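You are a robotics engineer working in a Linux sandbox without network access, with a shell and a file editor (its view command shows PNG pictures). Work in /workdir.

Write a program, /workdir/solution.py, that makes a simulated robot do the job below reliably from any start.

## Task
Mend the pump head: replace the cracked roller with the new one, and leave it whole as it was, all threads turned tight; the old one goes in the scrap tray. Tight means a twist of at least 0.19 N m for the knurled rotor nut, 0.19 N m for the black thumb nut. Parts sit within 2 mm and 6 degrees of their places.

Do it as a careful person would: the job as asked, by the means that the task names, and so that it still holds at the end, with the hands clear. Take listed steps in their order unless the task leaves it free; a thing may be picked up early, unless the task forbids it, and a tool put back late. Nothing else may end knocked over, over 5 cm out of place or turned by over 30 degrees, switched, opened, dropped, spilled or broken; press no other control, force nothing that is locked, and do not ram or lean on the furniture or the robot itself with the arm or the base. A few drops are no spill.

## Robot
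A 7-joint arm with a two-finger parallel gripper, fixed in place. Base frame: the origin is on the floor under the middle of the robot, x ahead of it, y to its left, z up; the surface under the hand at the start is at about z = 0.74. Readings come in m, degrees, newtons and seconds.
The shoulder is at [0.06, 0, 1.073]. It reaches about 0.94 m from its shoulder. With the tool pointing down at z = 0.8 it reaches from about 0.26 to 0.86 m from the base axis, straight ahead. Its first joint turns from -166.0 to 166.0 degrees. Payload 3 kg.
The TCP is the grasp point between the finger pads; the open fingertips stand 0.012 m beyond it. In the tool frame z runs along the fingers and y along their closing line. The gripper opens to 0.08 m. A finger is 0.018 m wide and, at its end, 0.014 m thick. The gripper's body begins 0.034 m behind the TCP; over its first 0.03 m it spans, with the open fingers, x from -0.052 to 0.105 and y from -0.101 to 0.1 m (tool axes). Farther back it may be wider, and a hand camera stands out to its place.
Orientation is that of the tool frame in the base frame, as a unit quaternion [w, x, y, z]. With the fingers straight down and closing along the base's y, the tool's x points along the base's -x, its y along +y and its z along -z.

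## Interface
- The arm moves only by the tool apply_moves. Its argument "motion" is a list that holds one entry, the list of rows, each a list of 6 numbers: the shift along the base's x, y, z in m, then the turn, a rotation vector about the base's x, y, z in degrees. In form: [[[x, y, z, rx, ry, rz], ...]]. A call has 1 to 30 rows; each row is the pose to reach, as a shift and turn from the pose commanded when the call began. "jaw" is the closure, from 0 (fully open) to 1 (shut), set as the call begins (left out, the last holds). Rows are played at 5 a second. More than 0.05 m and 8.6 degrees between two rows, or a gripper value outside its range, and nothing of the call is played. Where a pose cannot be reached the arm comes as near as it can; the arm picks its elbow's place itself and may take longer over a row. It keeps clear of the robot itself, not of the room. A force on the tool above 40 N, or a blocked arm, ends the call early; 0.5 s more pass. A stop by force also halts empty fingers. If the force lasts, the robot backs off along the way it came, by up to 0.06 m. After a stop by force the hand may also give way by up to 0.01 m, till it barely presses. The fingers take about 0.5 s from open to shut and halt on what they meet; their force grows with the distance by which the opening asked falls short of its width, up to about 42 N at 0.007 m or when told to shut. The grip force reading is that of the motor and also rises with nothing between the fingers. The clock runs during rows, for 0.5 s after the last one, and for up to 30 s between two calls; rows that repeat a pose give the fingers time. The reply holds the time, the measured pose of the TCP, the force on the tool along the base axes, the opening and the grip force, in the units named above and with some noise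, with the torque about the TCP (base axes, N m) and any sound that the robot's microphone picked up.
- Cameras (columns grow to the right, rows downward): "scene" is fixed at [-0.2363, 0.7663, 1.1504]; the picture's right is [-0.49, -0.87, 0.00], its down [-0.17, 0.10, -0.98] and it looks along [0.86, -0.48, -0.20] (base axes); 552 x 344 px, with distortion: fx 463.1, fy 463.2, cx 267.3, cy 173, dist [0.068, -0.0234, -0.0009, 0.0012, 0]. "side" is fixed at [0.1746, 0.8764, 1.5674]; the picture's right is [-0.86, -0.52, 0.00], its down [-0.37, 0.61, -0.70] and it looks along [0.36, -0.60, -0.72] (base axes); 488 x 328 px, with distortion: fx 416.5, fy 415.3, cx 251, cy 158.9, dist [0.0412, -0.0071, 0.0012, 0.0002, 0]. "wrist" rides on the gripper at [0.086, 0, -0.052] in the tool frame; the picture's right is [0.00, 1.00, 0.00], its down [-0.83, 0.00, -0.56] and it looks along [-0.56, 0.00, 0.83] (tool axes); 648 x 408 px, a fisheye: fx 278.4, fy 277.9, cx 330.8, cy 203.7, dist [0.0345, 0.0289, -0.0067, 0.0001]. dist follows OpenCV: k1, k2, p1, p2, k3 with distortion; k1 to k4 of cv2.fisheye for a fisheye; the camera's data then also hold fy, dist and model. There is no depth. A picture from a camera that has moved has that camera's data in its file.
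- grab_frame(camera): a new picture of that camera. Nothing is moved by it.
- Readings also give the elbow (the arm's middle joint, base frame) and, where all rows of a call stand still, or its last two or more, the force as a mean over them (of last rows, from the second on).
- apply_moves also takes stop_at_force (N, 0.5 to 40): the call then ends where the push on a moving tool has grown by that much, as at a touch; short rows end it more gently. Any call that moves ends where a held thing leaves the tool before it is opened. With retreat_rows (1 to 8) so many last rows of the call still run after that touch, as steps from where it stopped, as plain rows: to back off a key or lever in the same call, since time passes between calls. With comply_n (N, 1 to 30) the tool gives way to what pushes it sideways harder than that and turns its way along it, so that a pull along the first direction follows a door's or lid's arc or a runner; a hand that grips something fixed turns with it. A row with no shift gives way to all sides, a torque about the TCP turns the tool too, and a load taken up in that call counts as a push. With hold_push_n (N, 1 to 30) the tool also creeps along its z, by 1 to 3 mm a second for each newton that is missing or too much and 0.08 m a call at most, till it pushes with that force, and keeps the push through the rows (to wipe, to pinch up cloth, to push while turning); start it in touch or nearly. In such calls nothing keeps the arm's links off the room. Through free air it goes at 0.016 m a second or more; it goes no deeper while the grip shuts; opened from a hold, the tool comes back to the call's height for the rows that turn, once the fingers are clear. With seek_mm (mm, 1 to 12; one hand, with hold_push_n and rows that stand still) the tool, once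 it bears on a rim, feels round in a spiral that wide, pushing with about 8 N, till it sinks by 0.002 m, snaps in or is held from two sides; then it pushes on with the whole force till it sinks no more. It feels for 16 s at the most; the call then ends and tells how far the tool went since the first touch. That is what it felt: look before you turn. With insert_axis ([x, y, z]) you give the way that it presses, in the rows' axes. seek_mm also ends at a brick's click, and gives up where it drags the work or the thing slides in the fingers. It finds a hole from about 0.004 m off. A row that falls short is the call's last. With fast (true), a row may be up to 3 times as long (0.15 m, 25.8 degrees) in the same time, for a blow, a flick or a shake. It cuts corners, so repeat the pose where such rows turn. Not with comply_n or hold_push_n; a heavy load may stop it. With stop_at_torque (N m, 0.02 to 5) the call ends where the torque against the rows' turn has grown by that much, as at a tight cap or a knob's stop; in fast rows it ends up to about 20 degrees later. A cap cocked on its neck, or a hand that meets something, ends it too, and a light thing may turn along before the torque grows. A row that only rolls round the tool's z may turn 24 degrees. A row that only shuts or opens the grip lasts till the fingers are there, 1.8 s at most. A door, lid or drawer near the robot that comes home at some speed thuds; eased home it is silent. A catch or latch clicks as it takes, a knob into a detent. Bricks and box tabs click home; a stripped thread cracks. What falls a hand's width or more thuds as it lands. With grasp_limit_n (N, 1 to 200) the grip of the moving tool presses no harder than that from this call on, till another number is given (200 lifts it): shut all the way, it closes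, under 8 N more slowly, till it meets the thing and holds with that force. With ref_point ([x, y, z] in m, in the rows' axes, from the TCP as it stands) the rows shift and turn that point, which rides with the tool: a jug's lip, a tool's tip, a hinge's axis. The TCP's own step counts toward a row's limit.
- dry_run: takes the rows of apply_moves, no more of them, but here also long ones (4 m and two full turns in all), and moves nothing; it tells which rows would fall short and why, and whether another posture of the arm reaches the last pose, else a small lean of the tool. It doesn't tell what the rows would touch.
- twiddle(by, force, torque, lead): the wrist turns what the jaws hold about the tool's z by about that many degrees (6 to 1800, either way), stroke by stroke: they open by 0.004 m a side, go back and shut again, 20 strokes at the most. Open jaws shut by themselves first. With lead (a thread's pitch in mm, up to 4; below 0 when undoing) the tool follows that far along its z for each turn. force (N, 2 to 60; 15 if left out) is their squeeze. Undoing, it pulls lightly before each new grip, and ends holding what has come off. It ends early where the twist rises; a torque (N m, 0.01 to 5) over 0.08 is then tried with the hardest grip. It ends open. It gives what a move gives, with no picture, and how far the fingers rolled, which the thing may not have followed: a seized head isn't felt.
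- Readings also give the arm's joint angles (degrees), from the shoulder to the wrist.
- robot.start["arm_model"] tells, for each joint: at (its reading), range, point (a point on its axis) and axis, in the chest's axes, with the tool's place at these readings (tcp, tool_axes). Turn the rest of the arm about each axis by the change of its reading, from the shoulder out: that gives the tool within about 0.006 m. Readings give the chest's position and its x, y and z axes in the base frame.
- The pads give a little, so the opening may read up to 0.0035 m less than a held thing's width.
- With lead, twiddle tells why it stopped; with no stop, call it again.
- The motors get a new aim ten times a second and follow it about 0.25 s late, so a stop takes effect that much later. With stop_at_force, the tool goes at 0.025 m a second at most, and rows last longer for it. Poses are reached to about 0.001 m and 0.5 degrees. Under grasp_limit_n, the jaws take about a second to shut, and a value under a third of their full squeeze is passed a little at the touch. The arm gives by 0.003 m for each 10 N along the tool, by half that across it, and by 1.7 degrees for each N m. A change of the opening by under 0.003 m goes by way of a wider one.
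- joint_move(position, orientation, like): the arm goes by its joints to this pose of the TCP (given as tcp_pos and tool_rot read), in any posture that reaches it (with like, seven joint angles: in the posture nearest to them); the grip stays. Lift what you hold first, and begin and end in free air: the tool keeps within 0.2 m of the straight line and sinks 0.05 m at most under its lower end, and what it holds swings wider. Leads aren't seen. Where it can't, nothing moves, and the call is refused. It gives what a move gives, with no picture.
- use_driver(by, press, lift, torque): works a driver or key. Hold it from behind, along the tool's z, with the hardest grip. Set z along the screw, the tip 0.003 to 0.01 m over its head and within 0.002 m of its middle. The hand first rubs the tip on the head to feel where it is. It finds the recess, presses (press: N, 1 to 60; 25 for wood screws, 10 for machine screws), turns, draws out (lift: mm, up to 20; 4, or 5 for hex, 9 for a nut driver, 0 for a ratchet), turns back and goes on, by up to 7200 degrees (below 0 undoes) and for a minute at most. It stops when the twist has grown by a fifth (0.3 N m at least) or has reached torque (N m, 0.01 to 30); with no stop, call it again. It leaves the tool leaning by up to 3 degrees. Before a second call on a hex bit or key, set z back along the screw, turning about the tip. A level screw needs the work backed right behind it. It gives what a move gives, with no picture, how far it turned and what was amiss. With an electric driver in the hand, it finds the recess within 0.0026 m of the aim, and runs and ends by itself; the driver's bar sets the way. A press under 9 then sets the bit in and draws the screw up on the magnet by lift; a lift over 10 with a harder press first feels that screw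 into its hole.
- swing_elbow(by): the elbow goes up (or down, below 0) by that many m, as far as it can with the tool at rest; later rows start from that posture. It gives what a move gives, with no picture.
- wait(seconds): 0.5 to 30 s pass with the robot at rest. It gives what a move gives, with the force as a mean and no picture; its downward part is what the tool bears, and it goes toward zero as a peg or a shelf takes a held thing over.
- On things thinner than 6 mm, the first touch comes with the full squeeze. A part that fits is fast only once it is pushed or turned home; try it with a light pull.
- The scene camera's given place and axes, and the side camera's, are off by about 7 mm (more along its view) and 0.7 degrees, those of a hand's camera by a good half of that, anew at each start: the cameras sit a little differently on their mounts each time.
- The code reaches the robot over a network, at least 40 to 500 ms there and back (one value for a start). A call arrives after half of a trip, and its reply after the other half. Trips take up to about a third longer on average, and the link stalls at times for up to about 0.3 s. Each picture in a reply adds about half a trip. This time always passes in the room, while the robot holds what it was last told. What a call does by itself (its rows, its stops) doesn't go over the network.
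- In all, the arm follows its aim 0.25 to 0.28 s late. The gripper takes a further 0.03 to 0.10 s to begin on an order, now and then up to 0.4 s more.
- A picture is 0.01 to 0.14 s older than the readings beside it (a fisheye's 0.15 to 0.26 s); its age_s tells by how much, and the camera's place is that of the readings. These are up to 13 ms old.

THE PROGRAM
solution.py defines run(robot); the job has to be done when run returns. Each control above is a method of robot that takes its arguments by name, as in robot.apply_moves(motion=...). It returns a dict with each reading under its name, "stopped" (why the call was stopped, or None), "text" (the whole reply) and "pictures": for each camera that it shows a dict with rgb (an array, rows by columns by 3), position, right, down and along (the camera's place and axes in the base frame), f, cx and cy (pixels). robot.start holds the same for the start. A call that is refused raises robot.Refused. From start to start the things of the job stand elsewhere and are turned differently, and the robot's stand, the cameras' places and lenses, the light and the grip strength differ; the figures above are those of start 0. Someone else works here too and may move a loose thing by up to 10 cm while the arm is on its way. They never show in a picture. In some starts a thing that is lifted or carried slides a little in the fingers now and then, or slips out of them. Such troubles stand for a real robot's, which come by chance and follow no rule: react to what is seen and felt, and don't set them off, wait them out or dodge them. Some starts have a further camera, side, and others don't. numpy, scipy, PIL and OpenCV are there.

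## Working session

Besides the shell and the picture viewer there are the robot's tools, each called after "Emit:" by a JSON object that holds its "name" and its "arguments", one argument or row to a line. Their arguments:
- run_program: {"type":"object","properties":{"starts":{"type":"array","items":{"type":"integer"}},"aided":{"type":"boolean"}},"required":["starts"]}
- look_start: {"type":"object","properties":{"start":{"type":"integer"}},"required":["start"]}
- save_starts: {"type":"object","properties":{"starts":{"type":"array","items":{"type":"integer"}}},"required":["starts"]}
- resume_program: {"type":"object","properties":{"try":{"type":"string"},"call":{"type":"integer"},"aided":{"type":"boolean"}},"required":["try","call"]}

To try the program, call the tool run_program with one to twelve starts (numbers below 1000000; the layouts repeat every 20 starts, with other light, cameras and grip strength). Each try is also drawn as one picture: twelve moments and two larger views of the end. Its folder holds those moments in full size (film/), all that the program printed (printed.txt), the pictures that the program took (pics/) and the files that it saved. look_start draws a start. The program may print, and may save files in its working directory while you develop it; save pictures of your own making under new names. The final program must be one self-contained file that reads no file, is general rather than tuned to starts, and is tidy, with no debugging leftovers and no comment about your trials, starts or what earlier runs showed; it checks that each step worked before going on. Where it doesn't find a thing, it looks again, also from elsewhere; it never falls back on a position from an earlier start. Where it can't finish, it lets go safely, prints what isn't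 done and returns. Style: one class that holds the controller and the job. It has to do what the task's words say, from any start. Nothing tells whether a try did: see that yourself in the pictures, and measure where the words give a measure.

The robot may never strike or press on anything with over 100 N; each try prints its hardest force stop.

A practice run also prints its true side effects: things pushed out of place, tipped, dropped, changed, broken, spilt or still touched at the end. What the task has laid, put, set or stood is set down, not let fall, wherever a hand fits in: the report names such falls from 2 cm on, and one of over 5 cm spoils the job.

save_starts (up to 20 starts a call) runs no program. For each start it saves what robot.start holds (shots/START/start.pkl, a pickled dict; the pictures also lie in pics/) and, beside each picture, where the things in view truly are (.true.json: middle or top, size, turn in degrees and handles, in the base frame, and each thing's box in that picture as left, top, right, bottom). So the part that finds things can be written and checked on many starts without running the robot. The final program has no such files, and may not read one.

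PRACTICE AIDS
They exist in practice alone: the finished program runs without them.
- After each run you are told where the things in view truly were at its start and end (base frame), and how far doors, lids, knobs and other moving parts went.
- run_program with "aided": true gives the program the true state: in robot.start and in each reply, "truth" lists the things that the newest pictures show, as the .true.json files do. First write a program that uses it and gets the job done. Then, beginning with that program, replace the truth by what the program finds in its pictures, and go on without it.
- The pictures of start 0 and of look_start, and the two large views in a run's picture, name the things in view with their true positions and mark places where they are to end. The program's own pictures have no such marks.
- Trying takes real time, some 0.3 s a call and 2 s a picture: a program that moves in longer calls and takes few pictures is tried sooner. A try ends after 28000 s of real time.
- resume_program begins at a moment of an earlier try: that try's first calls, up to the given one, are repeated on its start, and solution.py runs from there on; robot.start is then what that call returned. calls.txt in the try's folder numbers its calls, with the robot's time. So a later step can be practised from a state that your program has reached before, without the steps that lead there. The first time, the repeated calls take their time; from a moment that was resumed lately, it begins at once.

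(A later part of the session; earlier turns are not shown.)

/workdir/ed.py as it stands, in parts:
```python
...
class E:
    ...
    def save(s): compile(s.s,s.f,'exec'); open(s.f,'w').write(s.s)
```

Emit:
{"name": "run_program", "arguments": {
  "starts": [200,201,202,203,204,205,206,207,208,209,210,211],
  "aided": false
}}

```text
start 200: the program ran to its end; ended at 1472 s after 890 calls; force stops 0; side effects: none; picture: runs/031_start200/film.png
truly, at the start (base frame, m): roller middle [0.634, 0.464, 0.831], turned -45.0 degrees; roller middle [0.59, 0.452, 0.831], turned -45.0 degrees; roller middle [0.463, 0.345, 0.753], turned 147.0 degrees; rotor plate middle [0.619, 0.449, 0.853], turned -45.0 degrees; pump cover middle [0.615, 0.445, 0.899], turned -45.0 degrees; nylon spacer middle [0.566, 0.494, 0.897], turned -45.0 degrees; nylon spacer middle [0.664, 0.397, 0.897], turned -45.0 degrees; knurled rotor nut middle [0.615, 0.445, 0.868], turned -45.0 degrees; black thumb nut middle [0.566, 0.494, 0.907], turned -45.0 degrees; black thumb nut middle [0.664, 0.397, 0.907], turned -45.0 degrees; cracked roller middle [0.622, 0.42, 0.831], turned -45.0 degrees; scrap top [0.702, 0.193, 0.744], turned -57.0 degrees
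truly, at the end (base frame, m): roller middle [0.633, 0.464, 0.831], turned -45.0 degrees; roller middle [0.589, 0.453, 0.831], turned -45.0 degrees; roller middle [0.621, 0.421, 0.831], turned -122.0 degrees; rotor plate middle [0.618, 0.449, 0.853], turned -45.0 degrees; pump cover middle [0.615, 0.445, 0.899], turned -45.0 degrees; nylon spacer middle [0.566, 0.494, 0.897], turned -50.0 degrees; nylon spacer middle [0.664, 0.396, 0.897], turned -44.0 degrees; knurled rotor nut middle [0.615, 0.446, 0.868], turned -150.0 degrees; black thumb nut middle [0.566, 0.494, 0.907], turned -89.0 degrees; black thumb nut middle [0.664, 0.397, 0.907], turned 179.0 degrees; cracked roller middle [0.701, 0.194, 0.757], turned -135.0 degrees; scrap top [0.702, 0.193, 0.744], turned -57.0 degrees; roller pump middle [0.615, 0.446, 0.826], turned -45.0 degrees; pump leaflet middle [0.729, 0.608, 0.873], turned -44.0 degrees; spares dish middle [0.46, 0.573, 0.746], turned -39.0 degrees
the rotor nut slipped out of the fingers
The pump head is mended.

start 201: the program ran to its end; ended at 1371 s after 829 calls; force stops 0; side effects: none; picture: runs/031_start201/film.png
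truly, at the start (base frame, m): roller middle [0.563, 0.393, 0.831], turned -45.0 degrees; roller middle [0.519, 0.381, 0.831], turned -45.0 degrees; roller middle [0.252, 0.548, 0.753], turned -64.0 degrees; rotor plate middle [0.548, 0.378, 0.853], turned -45.0 degrees; pump cover middle [0.544, 0.375, 0.899], turned -45.0 degrees; nylon spacer middle [0.496, 0.424, 0.897], turned -45.0 degrees; knurled rotor nut middle [0.544, 0.375, 0.868], turned -45.0 degrees; black thumb nut middle [0.496, 0.424, 0.907], turned -45.0 degrees; black thumb nut middle [0.593, 0.326, 0.907], turned -45.0 degrees; cracked roller middle [0.551, 0.35, 0.831], turned -45.0 degrees; scrap top [0.662, 0.183, 0.744], turned -43.0 degrees
truly, at the end (base frame, m): roller middle [0.563, 0.393, 0.831], turned -45.0 degrees; roller middle [0.52, 0.381, 0.831], turned -45.0 degrees; roller middle [0.551, 0.349, 0.831], turned 26.0 degrees; rotor plate middle [0.549, 0.378, 0.853], turned -45.0 degrees; pump cover middle [0.545, 0.374, 0.899], turned -45.0 degrees; nylon spacer middle [0.594, 0.325, 0.897], turned -39.0 degrees; knurled rotor nut middle [0.545, 0.374, 0.868], turned 157.0 degrees; black thumb nut middle [0.496, 0.423, 0.907], turned -64.0 degrees; black thumb nut middle [0.594, 0.326, 0.907], turned -71.0 degrees; cracked roller middle [0.662, 0.183, 0.757], turned -135.0 degrees; scrap top [0.662, 0.183, 0.744], turned -43.0 degrees; roller pump middle [0.545, 0.374, 0.826], turned -45.0 degrees; pump leaflet middle [0.67, 0.598, 0.873], turned -34.0 degrees; spares dish middle [0.389, 0.502, 0.746], turned -39.0 degrees; scrap tray middle [0.662, 0.183, 0.751], turned -43.0 degrees
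The pump head is mended.

start 202: the program ran to its end; ended at 1535 s after 843 calls; force stops 0; side effects: none; picture: runs/031_start202/film.png
truly, at the start (base frame, m): roller middle [0.598, 0.358, 0.831], turned -45.0 degrees; roller middle [0.555, 0.346, 0.831], turned -45.0 degrees; roller middle [0.638, 0.494, 0.753], turned -26.0 degrees; rotor plate middle [0.584, 0.343, 0.853], turned -45.0 degrees; pump cover middle [0.58, 0.339, 0.899], turned -45.0 degrees; nylon spacer middle [0.531, 0.388, 0.897], turned -45.0 degrees; nylon spacer middle [0.629, 0.291, 0.897], turned -45.0 degrees; knurled rotor nut middle [0.58, 0.339, 0.868], turned -45.0 degrees; black thumb nut middle [0.531, 0.388, 0.907], turned -45.0 degrees; black thumb nut middle [0.629, 0.291, 0.907], turned -45.0 degrees; cracked roller middle [0.587, 0.314, 0.831], turned -45.0 degrees; scrap top [0.76, 0.203, 0.744], turned -30.0 degrees
truly, at the end (base frame, m): roller middle [0.598, 0.356, 0.831], turned -45.0 degrees; roller middle [0.555, 0.345, 0.831], turned -46.0 degrees; roller middle [0.586, 0.313, 0.831], turned 92.0 degrees; rotor plate middle [0.584, 0.341, 0.853], turned -45.0 degrees; pump cover middle [0.58, 0.338, 0.899], turned -46.0 degrees; nylon spacer middle [0.531, 0.387, 0.897], turned -44.0 degrees; nylon spacer middle [0.628, 0.289, 0.897], turned -46.0 degrees; knurled rotor nut middle [0.579, 0.338, 0.868], turned 171.0 degrees; black thumb nut middle [0.531, 0.387, 0.907], turned -72.0 degrees; black thumb nut middle [0.628, 0.289, 0.907], turned -179.0 degrees; cracked roller middle [0.763, 0.202, 0.757], turned -135.0 degrees; scrap top [0.76, 0.203, 0.744], turned -30.0 degrees; roller pump middle [0.579, 0.338, 0.826],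 turned -45.0 degrees; spares dish middle [0.424, 0.467, 0.746], turned -39.0 degrees; pump leaflet middle [0.7, 0.643, 0.873], turned -44.0 degrees; scrap tray middle [0.76, 0.203, 0.751], turned -30.0 degrees
The pump head is mended.

start 203: the program ran to its end; ended at 1576 s after 865 calls; force stops 0; side effects: none; picture: runs/031_start203/film.png
truly, at the start (base frame, m): roller middle [0.563, 0.464, 0.831], turned -45.0 degrees; roller middle [0.519, 0.452, 0.831], turned -45.0 degrees; roller middle [0.555, 0.259, 0.753], turned 39.0 degrees; rotor plate middle [0.548, 0.449, 0.853], turned -45.0 degrees; pump cover middle [0.544, 0.445, 0.899], turned -45.0 degrees; nylon spacer middle [0.496, 0.494, 0.897], turned -45.0 degrees; nylon spacer middle [0.593, 0.397, 0.897], turned -45.0 degrees; knurled rotor nut middle [0.544, 0.445, 0.868], turned -45.0 degrees; black thumb nut middle [0.496, 0.494, 0.907], turned -45.0 degrees; black thumb nut middle [0.593, 0.397, 0.907], turned -45.0 degrees; cracked roller middle [0.551, 0.42, 0.831], turned -45.0 degrees; scrap top [0.687, 0.285, 0.744], turned -41.0 degrees
truly, at the end (base frame, m): roller middle [0.562, 0.463, 0.831], turned -46.0 degrees; roller middle [0.519, 0.451, 0.831], turned -45.0 degrees; roller middle [0.551, 0.419, 0.831], turned 128.0 degrees; rotor plate middle [0.548, 0.448, 0.853], turned -46.0 degrees; pump cover middle [0.545, 0.445, 0.899], turned -46.0 degrees; nylon spacer middle [0.496, 0.493, 0.897], turned -45.0 degrees; nylon spacer middle [0.593, 0.395, 0.897], turned -46.0 degrees; knurled rotor nut middle [0.544, 0.444, 0.868], turned 167.0 degrees; black thumb nut middle [0.496, 0.494, 0.907], turned -89.0 degrees; black thumb nut middle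 [0.593, 0.395, 0.907], turned -168.0 degrees; cracked roller middle [0.688, 0.284, 0.757], turned -135.0 degrees; scrap top [0.687, 0.285, 0.744], turned -41.0 degrees; roller pump middle [0.544, 0.444, 0.826], turned -45.0 degrees; spares dish middle [0.389, 0.573, 0.746], turned -39.0 degrees; pump leaflet middle [0.788, 0.548, 0.873], turned -32.0 degrees; scrap tray middle [0.687, 0.285, 0.751], turned -41.0 degrees
the cover slipped out of the fingers
The pump head is mended.

start 204: the program ran to its end; ended at 1437 s after 810 calls; force stops 0; side effects: none; picture: runs/031_start204/film.png
truly, at the start (base frame, m): roller middle [0.626, -0.22, 0.831], turned -90.0 degrees; roller middle [0.587, -0.197, 0.831], turned -90.0 degrees; roller middle [0.4, -0.188, 0.753], turned -105.0 degrees; rotor plate middle [0.605, -0.22, 0.853], turned -90.0 degrees; pump cover middle [0.6, -0.22, 0.899], turned -90.0 degrees; nylon spacer middle [0.6, -0.151, 0.897], turned -90.0 degrees; nylon spacer middle [0.6, -0.289, 0.897], turned -90.0 degrees; knurled rotor nut middle [0.6, -0.22, 0.868], turned -90.0 degrees; black thumb nut middle [0.6, -0.151, 0.907], turned -90.0 degrees; black thumb nut middle [0.6, -0.289, 0.907], turned -90.0 degrees; cracked roller middle [0.587, -0.243, 0.831], turned -90.0 degrees; scrap top [0.524, -0.46, 0.744], turned -70.0 degrees
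truly, at the end (base frame, m): roller middle [0.625, -0.22, 0.831], turned -90.0 degrees; roller middle [0.587, -0.198, 0.831], turned -90.0 degrees; roller middle [0.587, -0.242, 0.831], turned -15.0 degrees; rotor plate middle [0.604, -0.22, 0.853], turned -90.0 degrees; pump cover middle [0.599, -0.22, 0.899], turned -90.0 degrees; nylon spacer middle [0.599, -0.151, 0.897], turned -93.0 degrees; nylon spacer middle [0.6, -0.29, 0.897], turned -79.0 degrees; knurled rotor nut middle [0.599, -0.22, 0.868], turned 129.0 degrees; black thumb nut middle [0.6, -0.151, 0.907], turned -107.0 degrees; black thumb nut middle [0.599, -0.289, 0.907], turned 114.0 degrees; cracked roller middle [0.524, -0.459, 0.757], turned -180.0 degrees; scrap top [0.524, -0.46, 0.744], turned -70.0 degrees; roller pump middle [0.599, -0.22, 0.826], turned -90.0 degrees; spares dish middle [0.58, -0.02, 0.746], turned -84.0 degrees; pump leaflet middle [0.887, -0.21, 0.873], turned -100.0 degrees
The pump head is mended.

start 205: the program ran to its end; ended at 1680 s after 860 calls; force stops 0; side effects: none; picture: runs/031_start205/film.png
truly, at the start (base frame, m): roller middle [0.563, 0.464, 0.831], turned -45.0 degrees; roller middle [0.519, 0.452, 0.831], turned -45.0 degrees; roller middle [0.463, 0.616, 0.753], turned 74.0 degrees; rotor plate middle [0.548, 0.449, 0.853], turned -45.0 degrees; pump cover middle [0.544, 0.445, 0.899], turned -45.0 degrees; nylon spacer middle [0.496, 0.494, 0.897], turned -45.0 degrees; nylon spacer middle [0.593, 0.397, 0.897], turned -45.0 degrees; knurled rotor nut middle [0.544, 0.445, 0.868], turned -45.0 degrees; black thumb nut middle [0.496, 0.494, 0.907], turned -45.0 degrees; black thumb nut middle [0.593,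 0.397, 0.907], turned -45.0 degrees; cracked roller middle [0.551, 0.42, 0.831], turned -45.0 degrees; scrap top [0.647, 0.283, 0.744], turned -48.0 degrees
truly, at the end (base frame, m): roller middle [0.562, 0.464, 0.831], turned -44.0 degrees; roller middle [0.519, 0.452, 0.831], turned -44.0 degrees; roller middle [0.551, 0.42, 0.831], turned -120.0 degrees; rotor plate middle [0.547, 0.449, 0.853], turned -45.0 degrees; pump cover middle [0.544, 0.445, 0.899], turned -45.0 degrees; nylon spacer middle [0.494, 0.494, 0.897], turned -47.0 degrees; nylon spacer middle [0.593, 0.397, 0.897], turned -75.0 degrees; knurled rotor nut middle [0.544, 0.446, 0.868], turned 172.0 degrees; black thumb nut middle [0.494, 0.494, 0.907], turned -87.0 degrees; black thumb nut middle [0.593, 0.397, 0.907], turned -171.0 degrees; cracked roller middle [0.647, 0.283, 0.757], turned -15.0 degrees; scrap top [0.647, 0.283, 0.744], turned -48.0 degrees; roller pump middle [0.544, 0.446, 0.826], turned -45.0 degrees; spares dish middle [0.389, 0.573, 0.746], turned -39.0 degrees; pump leaflet middle [0.735, 0.625, 0.873], turned -61.0 degrees; scrap tray middle [0.647, 0.283, 0.751], turned -48.0 degrees
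the cover slipped out of the fingers
The pump head is mended.

start 206: the program ran to its end; ended at 1326 s after 814 calls; force stops 0; side effects: none; picture: runs/031_start206/film.png
truly, at the start (base frame, m): roller middle [0.634, 0.393, 0.831], turned -45.0 degrees; roller middle [0.59, 0.381, 0.831], turned -45.0 degrees; roller middle [0.497, 0.3, 0.753], turned -145.0 degrees; rotor plate middle [0.619, 0.378, 0.853], turned -45.0 degrees; pump cover middle [0.615, 0.375, 0.899], turned -45.0 degrees; nylon spacer middle [0.566, 0.424, 0.897], turned -45.0 degrees; nylon spacer middle [0.664, 0.326, 0.897], turned -45.0 degrees; knurled rotor nut middle [0.615, 0.375, 0.868], turned -45.0 degrees; black thumb nut middle [0.566, 0.424, 0.907], turned -45.0 degrees; black thumb nut middle [0.664, 0.326, 0.907], turned -45.0 degrees; cracked roller middle [0.622, 0.35, 0.831], turned -45.0 degrees; scrap top [0.709, 0.192, 0.744], turned -59.0 degrees
truly, at the end (base frame, m): roller middle [0.633, 0.392, 0.831], turned -45.0 degrees; roller middle [0.59, 0.38, 0.831], turned -45.0 degrees; roller middle [0.622, 0.348, 0.831], turned -56.0 degrees; rotor plate middle [0.619, 0.377, 0.853], turned -45.0 degrees; pump cover middle [0.615, 0.373, 0.899], turned -45.0 degrees; nylon spacer middle [0.567, 0.422, 0.897], turned -38.0 degrees; nylon spacer middle [0.664, 0.324, 0.897], turned -42.0 degrees; knurled rotor nut middle [0.615, 0.374, 0.868], turned 161.0 degrees; black thumb nut middle [0.566, 0.422, 0.907], turned -88.0 degrees; black thumb nut middle [0.664, 0.325, 0.907], turned 174.0 degrees; cracked roller middle [0.711, 0.189, 0.757], turned -180.0 degrees; scrap top [0.709, 0.192, 0.744], turned -59.0 degrees; roller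 pump middle [0.615, 0.374, 0.826], turned -45.0 degrees; spares dish middle [0.46, 0.502, 0.746], turned -39.0 degrees; pump leaflet middle [0.751, 0.611, 0.873], turned -52.0 degrees; scrap tray middle [0.709, 0.192, 0.751], turned -59.0 degrees
The pump head is mended.

start 207: the program ran to its end; ended at 1353 s after 825 calls; force stops 0; side effects: none; picture: runs/031_start207/film.png
truly, at the start (base frame, m): roller middle [0.563, 0.464, 0.831], turned -45.0 degrees; roller middle [0.519, 0.452, 0.831], turned -45.0 degrees; roller middle [0.274, 0.603, 0.753], turned 174.0 degrees; rotor plate middle [0.548, 0.449, 0.853], turned -45.0 degrees; pump cover middle [0.544, 0.445, 0.899], turned -45.0 degrees; nylon spacer middle [0.496, 0.494, 0.897], turned -45.0 degrees; nylon spacer middle [0.593, 0.397, 0.897], turned -45.0 degrees; knurled rotor nut middle [0.544, 0.445, 0.868], turned -45.0 degrees; black thumb nut middle [0.496, 0.494, 0.907], turned -45.0 degrees; black thumb nut middle [0.593, 0.397, 0.907], turned -45.0 degrees; cracked roller middle [0.551, 0.42, 0.831], turned -45.0 degrees; scrap top [0.716, 0.289, 0.744], turned -74.0 degrees; spares dish middle [0.389, 0.573, 0.746], turned -39.0 degrees; roller pump middle [0.544, 0.445, 0.826], turned -45.0 degrees
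truly, at the end (base frame, m): roller middle [0.563, 0.464, 0.831], turned -45.0 degrees; roller middle [0.52, 0.452, 0.831], turned -45.0 degrees; roller middle [0.552, 0.42, 0.831], turned -95.0 degrees; rotor plate middle [0.549, 0.449, 0.853], turned -45.0 degrees; pump cover middle [0.546, 0.445, 0.899], turned -44.0 degrees; nylon spacer middle [0.496, 0.493, 0.897], turned -49.0 degrees; nylon spacer middle [0.595, 0.397, 0.897], turned -45.0 degrees; knurled rotor nut middle [0.545, 0.445, 0.868], turned 170.0 degrees; black thumb nut middle [0.495, 0.494, 0.907], turned -85.0 degrees; black thumb nut middle [0.594, 0.397, 0.907], turned -167.0 degrees; cracked roller middle [0.716, 0.289, 0.757], turned -135.0 degrees; scrap top [0.716, 0.289, 0.744], turned -74.0 degrees; roller pump middle [0.545, 0.445, 0.826], turned -44.0 degrees; spares dish middle [0.389, 0.573, 0.746], turned -39.0 degrees; pump leaflet middle [0.747, 0.623, 0.873], turned -55.0 degrees; scrap tray middle [0.716, 0.289, 0.751], turned -74.0 degrees
The pump head is mended.

start 208: the program ran to its end; ended at 1624 s after 862 calls; force stops 0; side effects: none; picture: runs/031_start208/film.png
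truly, at the start (base frame, m): roller middle [0.669, 0.429, 0.831], turned -45.0 degrees; roller middle [0.625, 0.417, 0.831], turned -45.0 degrees; roller middle [0.593, 0.592, 0.753], turned -54.0 degrees; rotor plate middle [0.654, 0.414, 0.853], turned -45.0 degrees; pump cover middle [0.651, 0.41, 0.899], turned -45.0 degrees; nylon spacer middle [0.602, 0.459, 0.897], turned -45.0 degrees; nylon spacer middle [0.699, 0.361, 0.897], turned -45.0 degrees; knurled rotor nut middle [0.651, 0.41, 0.868], turned -45.0 degrees; black thumb nut middle [0.602, 0.459, 0.907], turned -45.0 degrees; black thumb nut middle [0.699, 0.361, 0.907], turned -45.0 degrees; cracked roller middle [0.657, 0.385, 0.831], turned -45.0 degrees; scrap top [0.827, 0.197, 0.744], turned -60.0 degrees
truly, at the end (base frame, m): roller middle [0.67, 0.428, 0.831], turned -45.0 degrees; roller middle [0.626, 0.417, 0.831], turned -45.0 degrees; roller middle [0.658, 0.385, 0.831], turned 94.0 degrees; rotor plate middle [0.655, 0.414, 0.853], turned -45.0 degrees; pump cover middle [0.651, 0.41, 0.899], turned -45.0 degrees; nylon spacer middle [0.602, 0.458, 0.897], turned -45.0 degrees; nylon spacer middle [0.699, 0.361, 0.897], turned -45.0 degrees; knurled rotor nut middle [0.651, 0.41, 0.868], turned 178.0 degrees; black thumb nut middle [0.602, 0.459, 0.907], turned 168.0 degrees; black thumb nut middle [0.7, 0.361, 0.907], turned -173.0 degrees; cracked roller middle [0.828, 0.198, 0.757], turned -165.0 degrees; scrap top [0.827, 0.197, 0.744], turned -60.0 degrees; roller pump middle [0.651, 0.41, 0.826], turned -45.0 degrees; spares dish middle [0.495, 0.537, 0.746], turned -39.0 degrees; pump leaflet middle [0.869, 0.64, 0.873], turned -47.0 degrees
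The pump head is mended.

start 209: the program ran to its end; ended at 1540 s after 840 calls; force stops 0; side effects: none; picture: runs/031_start209/film.png
truly, at the start (base frame, m): roller middle [0.563, 0.464, 0.831], turned -45.0 degrees; roller middle [0.519, 0.452, 0.831], turned -45.0 degrees; roller middle [0.482, 0.677, 0.753], turned 90.0 degrees; rotor plate middle [0.548, 0.449, 0.853], turned -45.0 degrees; pump cover middle [0.544, 0.445, 0.899], turned -45.0 degrees; nylon spacer middle [0.496, 0.494, 0.897], turned -45.0 degrees; nylon spacer middle [0.593, 0.397, 0.897], turned -45.0 degrees; knurled rotor nut middle [0.544, 0.445, 0.868], turned -45.0 degrees; black thumb nut middle [0.496, 0.494, 0.907], turned -45.0 degrees; black thumb nut middle [0.593, 0.397, 0.907], turned -45.0 degrees; cracked roller middle [0.551, 0.42, 0.831], turned -45.0 degrees; scrap top [0.752, 0.316, 0.744], turned -26.0 degrees
truly, at the end (base frame, m): roller middle [0.563, 0.464, 0.831], turned -45.0 degrees; roller middle [0.52, 0.453, 0.831], turned -45.0 degrees; roller middle [0.551, 0.421, 0.831], turned 180.0 degrees; rotor plate middle [0.548, 0.45, 0.853], turned -46.0 degrees; pump cover middle [0.546, 0.446, 0.899], turned -45.0 degrees; nylon spacer middle [0.496, 0.495, 0.897], turned -47.0 degrees; nylon spacer middle [0.593, 0.396, 0.897], turned -47.0 degrees; knurled rotor nut middle [0.545, 0.446, 0.868], turned -172.0 degrees; black thumb nut middle [0.496, 0.495, 0.907], turned -77.0 degrees; black thumb nut middle [0.593, 0.397, 0.907], turned -111.0 degrees; cracked roller middle [0.751, 0.317, 0.757], turned -108.0 degrees; scrap top [0.752, 0.316, 0.744], turned -26.0 degrees; roller pump middle [0.545, 0.446, 0.826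], turned -45.0 degrees; spares dish middle [0.389, 0.573, 0.746], turned -39.0 degrees; pump leaflet middle [0.698, 0.726, 0.873], turned -43.0 degrees
The pump head is mended.

start 210: the program ran to its end; ended at 1637 s after 843 calls; force stops 0; side effects: none; picture: runs/031_start210/film.png
truly, at the start (base frame, m): roller middle [0.598, 0.429, 0.831], turned -45.0 degrees; roller middle [0.555, 0.417, 0.831], turned -45.0 degrees; roller middle [0.457, 0.357, 0.753], turned -73.0 degrees; rotor plate middle [0.584, 0.414, 0.853], turned -45.0 degrees; pump cover middle [0.58, 0.41, 0.899], turned -45.0 degrees; nylon spacer middle [0.531, 0.459, 0.897], turned -45.0 degrees; nylon spacer middle [0.629, 0.361, 0.897], turned -45.0 degrees; knurled rotor nut middle [0.58, 0.41, 0.868], turned -45.0 degrees; black thumb nut middle [0.531, 0.459, 0.907], turned -45.0 degrees; black thumb nut middle [0.629, 0.361, 0.907], turned -45.0 degrees; cracked roller middle [0.587, 0.385, 0.831], turned -45.0 degrees; scrap top [0.79, 0.222, 0.744], turned -67.0 degrees
truly, at the end (base frame, m): roller middle [0.597, 0.428, 0.831], turned -44.0 degrees; roller middle [0.554, 0.416, 0.831], turned -44.0 degrees; roller middle [0.586, 0.384, 0.831], turned 16.0 degrees; rotor plate middle [0.582, 0.413, 0.853], turned -44.0 degrees; pump cover middle [0.579, 0.409, 0.899], turned -45.0 degrees; nylon spacer middle [0.53, 0.458, 0.897], turned -50.0 degrees; nylon spacer middle [0.628, 0.361, 0.897], turned -46.0 degrees; knurled rotor nut middle [0.579, 0.41, 0.868], turned 173.0 degrees; black thumb nut middle [0.53, 0.458, 0.907], turned -91.0 degrees; black thumb nut middle [0.628, 0.361, 0.907], turned 156.0 degrees; cracked roller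 middle [0.79, 0.221, 0.757], turned -135.0 degrees; scrap top [0.79, 0.222, 0.744], turned -67.0 degrees; roller pump middle [0.579, 0.41, 0.826], turned -45.0 degrees; spares dish middle [0.424, 0.537, 0.746], turned -39.0 degrees; pump leaflet middle [0.732, 0.647, 0.873], turned -54.0 degrees
The pump head is mended.

start 211: the program ran to its end; ended at 1567 s after 921 calls; force stops 0; side effects: none; picture: runs/031_start211/film.png
truly, at the start (base frame, m): roller middle [0.12, 0.626, 0.831], turned 0.0 degrees; roller middle [0.098, 0.587, 0.831], turned 0.0 degrees; roller middle [0.094, 0.47, 0.753], turned -12.0 degrees; rotor plate middle [0.12, 0.605, 0.853], turned 0.0 degrees; pump cover middle [0.12, 0.6, 0.899], turned 0.0 degrees; nylon spacer middle [0.051, 0.6, 0.897], turned 0.0 degrees; nylon spacer middle [0.189, 0.6, 0.897], turned 0.0 degrees; knurled rotor nut middle [0.12, 0.6, 0.868], turned 0.0 degrees; black thumb nut middle [0.051, 0.6, 0.907], turned 0.0 degrees; black thumb nut middle [0.189, 0.6, 0.907], turned 0.0 degrees; cracked roller middle [0.143, 0.587, 0.831], turned 0.0 degrees; scrap top [0.372, 0.695, 0.744], turned 12.0 degrees; roller pump middle [0.12, 0.6, 0.826], turned 0.0 degrees
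truly, at the end (base frame, m): roller middle [0.12, 0.625, 0.831], turned 0.0 degrees; roller middle [0.098, 0.586, 0.831], turned 0.0 degrees; roller middle [0.142, 0.586, 0.831], turned 77.0 degrees; rotor plate middle [0.12, 0.604, 0.853], turned 0.0 degrees; pump cover middle [0.121, 0.6, 0.899], turned 0.0 degrees; nylon spacer middle [0.052, 0.599, 0.897], turned 0.0 degrees; nylon spacer middle [0.189, 0.599, 0.897], turned -2.0 degrees; knurled rotor nut middle [0.12, 0.599, 0.868], turned -132.0 degrees; black thumb nut middle [0.051, 0.599, 0.907], turned 27.0 degrees; black thumb nut middle [0.189, 0.599, 0.907], turned -1.0 degrees; cracked roller middle [0.375, 0.696, 0.757], turned -90.0 degrees; scrap top [0.372, 0.695, 0.744], turned 12.0 degrees; roller pump middle [0.12, 0.599, 0.826], turned 0.0 degrees; spares dish middle [-0.08, 0.58, 0.746], turned 6.0 degrees; pump leaflet middle [0.168, 0.897, 0.873], turned -2.0 degrees
the thumb nut slipped out of the fingers
the thumb nut slipped out of the fingers
The pump head is mended.
```

View /workdir/runs/031_start201/film.png

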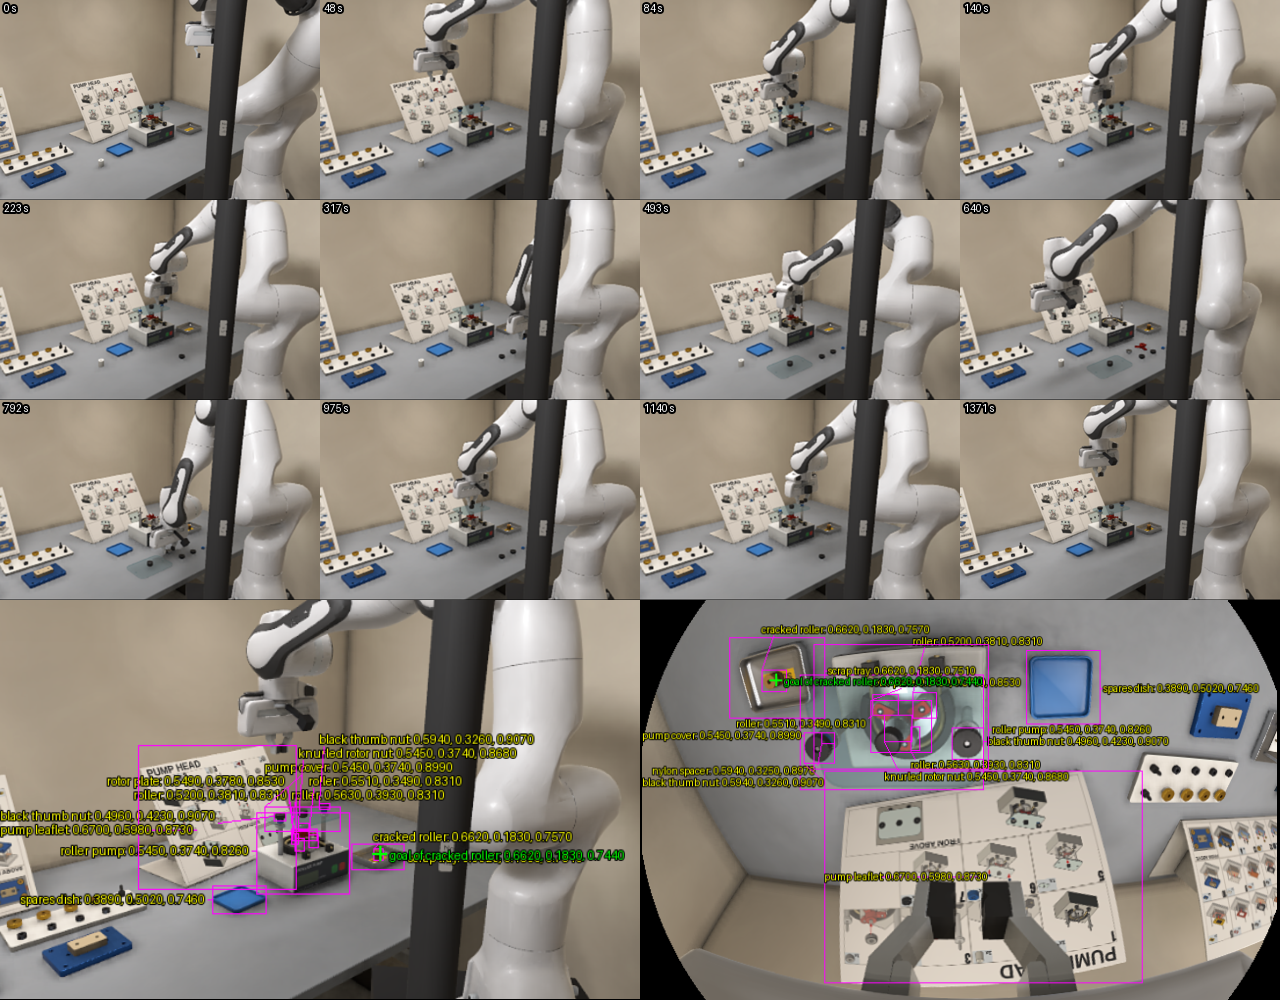

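```bash
cd /workdir && ls runs/031_start201 && ls runs/031_start201/film && sed -n 1,5p runs/031_start201/calls.txt | cut -c1-300 && tail -30 runs/031_start201/calls.txt | cut -c1-260; cat tq.py | head -40
```

```text
calls.txt
film
film.png
pics
printed.txt
solution.py
00_0s.png
01_48s.png
02_84s.png
03_140s.png
04_223s.png
05_317s.png
06_493s.png
07_640s.png
08_792s.png
09_975s.png
10_1140s.png
11_1371s.png
1 3.6 s apply_moves
2 4.8 s wait
3 4.8 s grab_frame
4 6.0 s apply_moves
5 7.2 s wait
800 1326.6 s apply_moves
801 1330.2 s apply_moves
802 1331.4 s apply_moves
803 1332.4 s apply_moves
804 1335.8 s apply_moves
805 1339.7 s apply_moves
806 1340.8 s apply_moves
807 1341.8 s apply_moves
808 1345.2 s apply_moves
809 1349.8 s apply_moves
810 1350.6 s apply_moves
811 1351.3 s apply_moves
812 1352.1 s apply_moves
813 1352.9 s apply_moves
814 1353.7 s apply_moves
815 1354.5 s apply_moves
816 1355.2 s apply_moves
817 1356.0 s apply_moves
818 1356.8 s apply_moves
819 1357.9 s apply_moves
820 1359.1 s apply_moves
821 1360.9 s apply_moves
822 1362.0 s wait
823 1362.1 s grab_frame
824 1363.5 s apply_moves
825 1364.6 s apply_moves
826 1366.4 s apply_moves
827 1367.8 s apply_moves
828 1369.0 s apply_moves
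829 1370.5 s apply_moves
import sys,re
for d in sys.argv[1:]:
    on=False;out=[]
    for l in open(d+'/log.txt'):
        if '> screw_on' in l: print(d,l.strip())
        if '> tighten' in l: on=True; out=[]
        elif '< tighten' in l: on=False; print('  ',' '.join(out[:46]),'...' if len(out)>46 else '',len(out),l.split('=')[1].split()[0])
        elif on:
            m=re.search(r'\. (\w+).*j7=(-?\d+).*Mz=(\S+)',l)
            if m: out.append(f"({m[3]})" if m[1]=='wait' else f"{m[2]}:{m[3]}")
```

```bash
cd /workdir && cat > tmp/chk31.py <<'P'
import numpy as np
# (pump xy, yaw), rollers x3, plate, cover, spacers, rotor nut, thumb nuts  -- true end places from the reply
R={
200:((615,446,-45),[(633,464),(589,453),(621,421)],(618,449),(615,445),[(566,494),(664,396)],(615,446),[(566,494),(664,397)]),
201:((545,374,-45),[(563,393),(520,381),(551,349)],(549,378),(545,374),[(594,325)],(545,374),[(496,423),(594,326)]),
202:((579,338,-45.5),[(598,356),(555,345),(586,313)],(584,341),(580,338),[(531,387),(628,289)],(579,338),[(531,387),(628,289)]),
203:((544,444,-45.5),[(562,463),(519,451),(551,419)],(548,448),(545,445),[(496,493),(593,395)],(544,444),[(496,494),(593,395)]),
204:((599,-220,-90),[(625,-220),(587,-198),(587,-242)],(604,-220),(599,-220),[(599,-151),(600,-290)],(599,-220),[(600,-151),(599,-289)]),
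205:((544,446,-44.6),[(562,464),(519,452),(551,420)],(547,449),(544,445),[(494,494),(593,397)],(544,446),[(494,494),(593,397)]),
206:((615,374,-45),[(633,392),(590,380),(622,348)],(619,377),(615,373),[(567,422),(664,324)],(615,374),[(566,422),(664,325)]),
207:((545,445,-44.4),[(563,464),(520,452),(552,420)],(549,449),(546,445),[(496,493),(595,397)],(545,445),[(495,494),(594,397)]),
208:((651,410,-45),[(670,428),(626,417),(658,385)],(655,414),(651,410),[(602,458),(699,361)],(651,410),[(602,459),(700,361)]),
209:((545,446,-45.4),[(563,464),(520,453),(551,421)],(548,450),(546,446),[(496,495),(593,396)],(545,446),[(496,495),(593,397)]),
210:((579,410,-44.5),[(597,428),(554,416),(586,384)],(582,413),(579,409),[(530,458),(628,361)],(579,410),[(530,458),(628,361)]),
211:((120,599,0),[(120,625),(98,586),(142,586)],(120,604),(121,600),[(52,599),(189,599)],(120,599),[(51,599),(189,599)]),
}
for k,(p,ro,pl,co,sp,rn,tn) in R.items():
    a=np.radians(p[2]);M=np.array([[np.cos(a),np.sin(a)],[-np.sin(a),np.cos(a)]])
    L=lambda q:M@(np.array(q,float)-p[:2])
    pins=[26*np.array([np.cos(t),np.sin(t)]) for t in np.radians([90,210,330])]
    posts=[np.array([69*s,0]) for s in(-1,1)]
    d=lambda q,T:min(np.linalg.norm(L(q)-t) for t in T)
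    print(k,'roller',np.round([d(q,pins) for q in ro],1),'plate %.1f cover %.1f'%(d(pl,[np.array([0,5.2])]),d(co,[0])),'spacer',np.round([d(q,posts) for q in sp],1),'nuts',np.round([d(rn,[0])]+[d(q,posts) for q in tn],1))
P
python3 tmp/chk31.py
python3 - <<'P'
from PIL import Image
import glob
ims=[]
for d in sorted(glob.glob('/workdir/runs/031_start*')):
    im=Image.open(d+'/film.png'); ims.append(im.crop((640,600,1280,1000)).resize((480,300)))
W=Image.new('RGB',(480*3,300*4))
for i,im in enumerate(ims): W.paste(im,(480*(i%3),300*(i//3)))
W.save('/workdir/tmp/end31.png')
P
cat runs/031_start20[03]/printed.txt; ls runs/031_start200/pics | tail -5
```

```text
200 roller [0.5 0.9 0.7] plate 1.0 cover 1.0 spacer [0.8 1.2] nuts [0.  0.8 0.3]
201 roller [0.7 0.3 0.7] plate 0.5 cover 0.0 spacer [0.3] nuts [0.  0.3 0.8]
202 roller [0.5 1.1 0.5] plate 1.4 cover 1.0 spacer [0.4 0.7] nuts [0.  0.4 0.7]
203 roller [0.9 0.1 0.5] plate 0.5 cover 1.4 spacer [0.4 0.7] nuts [0.  0.9 0.7]
204 roller [0.  1.1 1.1] plate 0.2 cover 0.0 spacer [0.  1.4] nuts [0. 1. 0.]
205 roller [0.6 0.6 0.9] plate 1.0 cover 1.0 spacer [1.  0.6] nuts [0.  1.  0.6]
206 roller [0.5 0.7 0.9] plate 0.8 cover 1.0 spacer [1.1 1.2] nuts [0.  0.8 0.3]
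207 roller [0.5 0.6 0. ] plate 0.5 cover 1.0 spacer [0.4 0.8] nuts [0.  1.  0.4]
208 roller [0.7 0.3 0.3] plate 0.5 cover 0.0 spacer [0.8 0.8] nuts [0.  0.3 0.3]
209 roller [0.6 0.1 0.6] plate 0.8 cover 1.0 spacer [0.6 1. ] nuts [0.  0.6 0.5]
210 roller [0.6 0.5 0.9] plate 1.0 cover 1.0 spacer [0.4 0.7] nuts [0.  0.4 0.7]
211 roller [0.  0.5 0.5] plate 0.2 cover 1.4 spacer [1. 0.] nuts [0. 0. 0.]
the rotor nut slipped out of the fingers
The pump head is mended.
the cover slipped out of the fingers
The pump head is mended.
886_wrist.png
898_wrist.json
898_wrist.png
948_wrist.json
948_wrist.png
```

View /workdir/tmp/end31.png

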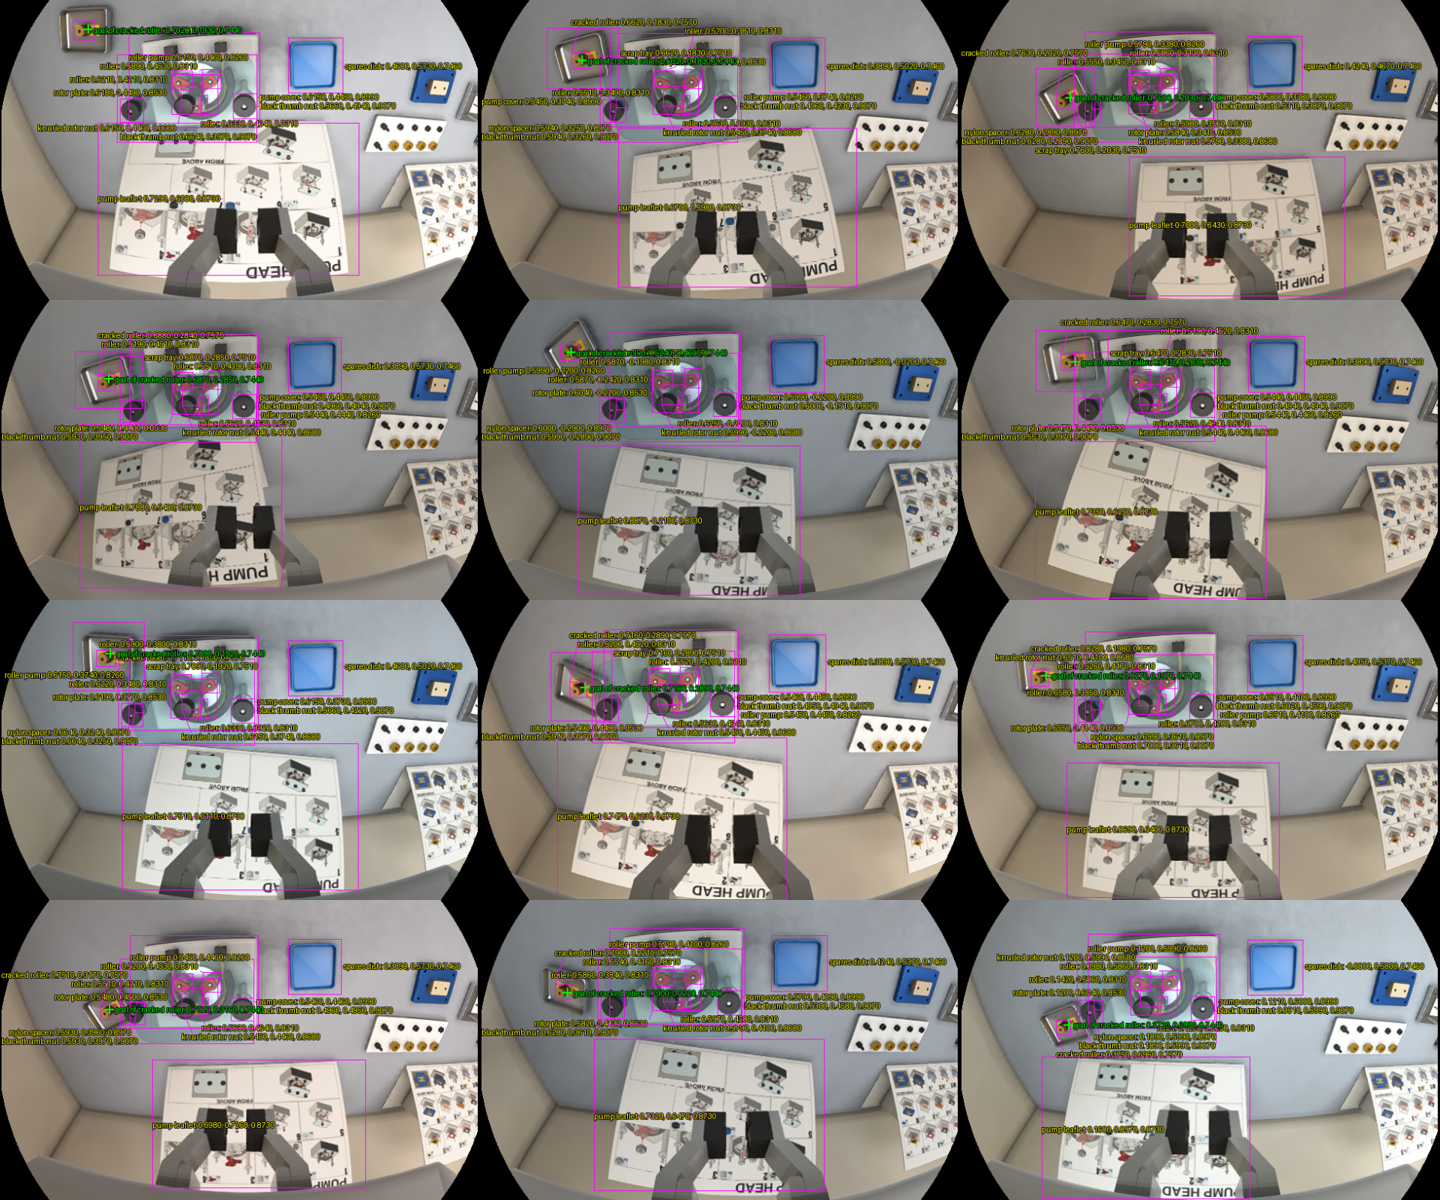

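```bash
cd /workdir && cat dev.py && cat rec.sh && ./rec.sh runs/030_start150 | cut -c1-220
```

```text
"""Development wrapper: logs what the program does to log.txt."""
import numpy as np, time, traceback, functools, inspect
np.set_printoptions(precision=1,suppress=True,linewidth=200)
NAMES={'thumb nut':'black thumb nut','spacer':'nylon spacer','cover':'pump cover','rotor nut':'knurled rotor nut','rotor plate':'rotor plate','new roller':'roller','cracked roller':'cracked roller'}
def short(v):
    if isinstance(v,list) and v and hasattr(v[0],"lying"): return f"{len(v)} postures"
    if hasattr(v,'name') and hasattr(v,'seat'): return v.name
    if hasattr(v,'lying'): return 'lying' if v.lying else 'inverted'
    if isinstance(v,dict): return 'view'
    if isinstance(v,(tuple,list)): return '('+', '.join(short(x) for x in v[:4])+')'
    if isinstance(v,np.ndarray): return str(v) if v.size<8 else 'arr'
    if isinstance(v,(float,np.floating)): return f'{v:.2f}'
    if hasattr(v,'as_quat'): return 'rot'
    return str(v)[:80]
class Proxy:
    def __init__(s,rb): s.rb=rb; s.start=rb.start; s.Refused=rb.Refused; s.n=0; s.job=None; s.f=open('log.txt','w',buffering=1); s.t=0; s.depth=0; s.truth=rb.start.get('truth'); s.pic=0
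    def log(s,*a): print(f'{s.n:4d} {s.t:6.1f}',' '*s.depth,*a,file=s.f)
    def __getattr__(s,name):
        def call(**kw):
            r=getattr(s.rb,name)(**kw); s.n+=1; s.t=r.get('time_s',s.t); j=s.job
            if r.get('truth'): s.truth=r['truth']
            if name=='grab_frame':
                s.pic+=1; s.log('. picture',s.pic)
                if r.get('truth') and j.held:
                    p=j.held; c=[t for t in r['truth'] if t['name']==NAMES[p.name]]
                    if c:
                        t=min(c,key=lambda t:np.linalg.norm(1000*np.array(t['centre'])-j.tcp))
                        foot=np.r_[1000*np.array(t['centre'][:2]),1000*t['foot_top_z'][0]]
                        s.log('T inhand',p.name,'true',j.rot.inv().apply(foot-j.tcp),'believed',p.offset,'tilt',t['tilt'],'twist',f"{j.nearest(j.split(j.rot)[0]-t['yaw']-p.twist,0,p.period or 360):.1f}")
                return r
            p=1000*np.array(r['tcp_pos']); loc=j.local(j.pump,p) if j is not None and j.pump is not None else p
            st=(r['stopped'] or '').replace('stopped in row','r').replace('the force on the tool changed by as much as was asked','TOUCH').replace("; the commanded pose now lies on the row's line, as far along as the tool got",'')
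            o={k:round(v,2) for k,v in kw.items() if k!='motion' and not isinstance(v,list)}
            snd=[l for l in r['text'].split('\n') if l.lower().startswith(('sound','heard'))]
            s.log('.',name[:5],len(kw['motion'][0]) if 'motion' in kw else '',o or '',loc,f"j7={r['joint angles'][6]:.0f} F={np.array(r.get('mean force',r['ft_force']))} Mz={r['moment'][2]} w={r['grip_width']*1000:.1f}",st[:260],snd or '',np.round(r['joint angles']).astype(int) if name!='apply_moves' else '')
            return r
        return call
TRACE='untwist find_by_pump turn_over pump_unmoved fetch stand_up retrieve find_on_pump recognise survey find_pump calibrate track_pump find_leaflet labels find_tray find_rotor_angle find_cracked_roller free_spot stance fit candidates grasp feel take_off unscrew screw_on tighten twist pinned insert carry put_down park discard approach pick_up remove install withdraw'.split()
def wrap(cls,extra=()):
    class Dev(cls): pass
    for name in TRACE+list(extra):
        if not hasattr(cls,name): continue
        def make(name):
            def f(self,*a,**k):
                px=self.robot; quiet=name in('untwist','fit','stance','candidates','labels','recognise')
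                if name=='fit': return cls.fit(self,*a,**k)
                if not quiet: px.log('>',name,*[short(x) for x in a])
                px.depth+=1; t=time.process_time()
                try: r=getattr(cls,name)(self,*a,**k)
                except BaseException as e:
                    px.depth-=1; px.log('!',name,repr(e)); raise
                px.depth-=1
                if name!='untwist' or r: px.log('<',name,*[x.name for x in a if hasattr(x,'seat')],'=',short(r),f'cpu {time.process_time()-t:.1f}')
                if name in('calibrate','track_pump'): px.log('pump',self.pump,'mount',self.mount) if name=='calibrate' else px.log('pump',self.pump)
                if name=='find_leaflet': px.log('leaflet',self.leaflet,None if self.leaflet is None else self.local(self.pump,self.leaflet[:3]))
                if name=='find_tray': px.log('tray',self.tray,self.local(self.pump,self.tray[:3]))
                if name=='find_rotor_angle': px.log('rotor',self.plate.seat)
                if name=='find_cracked_roller': px.log('cracked',self.old_roller.seat)
                if name in('approach','find_on_pump','find_by_pump') and px.truth and r is not None:
                    c=[t for t in px.truth if t['name']==NAMES[a[0].name]]; at=a[0].pose if name=='approach' else r
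                    if c:
                        t=min(c,key=lambda t:np.linalg.norm(1000*np.array(t['centre'])-at[:3]))
                        px.log('T',name,a[0].name,short(r[0]) if name=='approach' else '',self.local(self.pump,at[:3]),'err',at[:3]-np.r_[1000*np.array(t['centre'][:2]),1000*(t['foot_top_z'][0] if name=='approach' else t['centre'][2])],'tilt',t['tilt'])
                return r
            return f
        setattr(Dev,name,make(name))
    return Dev
def start(cls,robot,extra=()):
    px=Proxy(robot); job=wrap(cls,extra)(px); px.job=job; return job
def faulty(cls,rng,chance):
    """Lets parts fall on purpose, at a random place of a carry."""
    class Faulty(cls):
        armed=None; done=()
        def carry(self,point,rot):
            key=(id(self.held),self.held.home is not None and np.linalg.norm(self.local(self.pump,point)[:2])<100)
            if key not in self.done and not self.held.lean:
                self.done+=(key,)
                if rng.random()<chance.get(self.held.name,0): self.armed=rng.uniform(0.03,1.05)
            return cls.carry(self,point,rot)
        def go(self,path,rot=None,**k):
            if self.armed is None or np.ndim(path)<2: return cls.go(self,path,rot,**k)
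            n=max(int(self.armed*len(path)),1); self.armed=None
            cls.go(self,path[:n],rot,**k)
            part,self.held=self.held,None
            self.play([[0,0,0,*rng.normal(0,3,2).clip(-5,5),0]])
            self.robot.log('X DROP',part.name,self.local(self.pump,self.tcp))
            self.play([[0]*6]*6,part.width+14); self.held=part; self.set_jaws(0)
    return Faulty
def run(cls,robot,extra=(),chance=None,seed=0):
    if chance: cls=faulty(cls,np.random.default_rng([seed,int(np.asarray(robot.start['pictures']['wrist']['rgb']).astype(np.int64).sum())]),chance)
    job=start(cls,robot,extra)
    try: job.run()
    except Exception: traceback.print_exc(); job.robot.log(traceback.format_exc())
def resume(cls,robot,run,upto,extra=()):
    """A job with what the logged run knew at call upto."""
    import re,pickle
    num=lambda s:np.array([float(x) for x in re.findall(r'-?\d+\.?\d*',s)])
    st=pickle.load(open('/workdir/shots/%d/start.pkl'%(int(run.split('start')[1])%20),'rb'))
    for k in('arm_model','chest position'): robot.start.setdefault(k,st[k])
    j=start(cls,robot,extra); seen={}
    for l in open(f'/workdir/runs/{run}/log.txt'):
        if not l.split() or not l.split()[0].isdigit() or int(l.split()[0])>upto: continue
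        if ' mount ' in l: v=num(l.split('pump')[1]); j.pump=v[:4]; j.mount=v[4:]
        elif re.search(r' pump \[',l): j.pump=num(l.split('pump')[1])
        elif re.search(r' leaflet \[',l): j.leaflet=num(l.split('leaflet')[1])[:4]
        elif re.search(r' tray \[',l): j.tray=num(l.split('tray')[1])[:4]
        elif re.search(r' rotor \[',l): j.plate.seat=num(l.split('rotor')[1])
        elif re.search(r' cracked \[',l): j.old_roller.seat=num(l.split('cracked')[1]); j.new_roller.seat=j.old_roller.seat.copy()
        m=re.search(r'< free_spot (.*) = (\[.*\])',l)
        if m:
            p=next(p for p in j.parts if p.name==m[1] and id(p) not in seen) if any(p.name==m[1] and id(p) not in seen for p in j.parts) else None
            if p: seen[id(p)]=1; p.home=num(m[2]); p.pose=p.home.copy()
    return j
#!/bin/bash
# the story of each fall
for r in "$@"; do echo "== $r"; awk '/X DROP|left the tool/{on=1} on&&/X DROP|left the tool| T (approach|find_on_pump)|< (feel|fetch|stand_up|find_on_pump|grasp)|  ! (remove|install)|< (remove|install)/{print} /< (remove|install)/{on=0}' $r/log.txt | sed -E 's/ cpu [0-9.]+//; s/^ *([0-9]+) +[0-9.]+ +/\1 /; s/ +/ /g' | grep -vE '< (grasp .* True|find_on_pump .* \[)' | cut -c1-130; done
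== runs/030_start150
206 X DROP spacer [ -0. -94.8 165.3]
217 < feel spacer = None
226 < find_on_pump spacer = None
237 T approach spacer spacer [ 0.4 -92.6 0. ] err [ 0.7 0.7 -0.7] tilt 0
257 T approach spacer spacer [ 104.9 -244.6 0. ] err [ 0.8 0.4 -0.7] tilt 0
266 < remove spacer = None
381 X DROP rotor nut [-25.1 -97.3 150.7]
394 < feel rotor nut = None
403 < find_on_pump rotor nut = None
411 T approach rotor nut rotor nut [-24.7 -96.9 0. ] err [ 0.9 0.4 -0.7] tilt 0
412 < grasp rotor nut = False
420 T approach rotor nut lying [-25.7 -98.5 0. ] err [-1. 0. -0.7] tilt 0
428 < fetch rotor nut = False
428 < stand_up rotor nut = None
439 T approach rotor nut rotor nut [-24.7 -97.7 0. ] err [ 0.3 -0.1 -0.7] tilt 0
440 < grasp rotor nut = False
452 T approach rotor nut rotor nut [-25.1 -95.8 0. ] err [ 1.4 1.5 -0.7] tilt 0
472 T approach rotor nut rotor nut [ 259.9 -202.5 0. ] err [ 0.1 0.4 -0.7] tilt 0
480 < remove rotor nut = None
533 X DROP cracked roller [ 58.5 -8.8 212.7]
545 < feel cracked roller = None
554 < find_on_pump cracked roller = None
605 < fetch cracked roller = True
633 ! remove RuntimeError('the cracked roller is lost or lies where the fingers cannot get at it')
```

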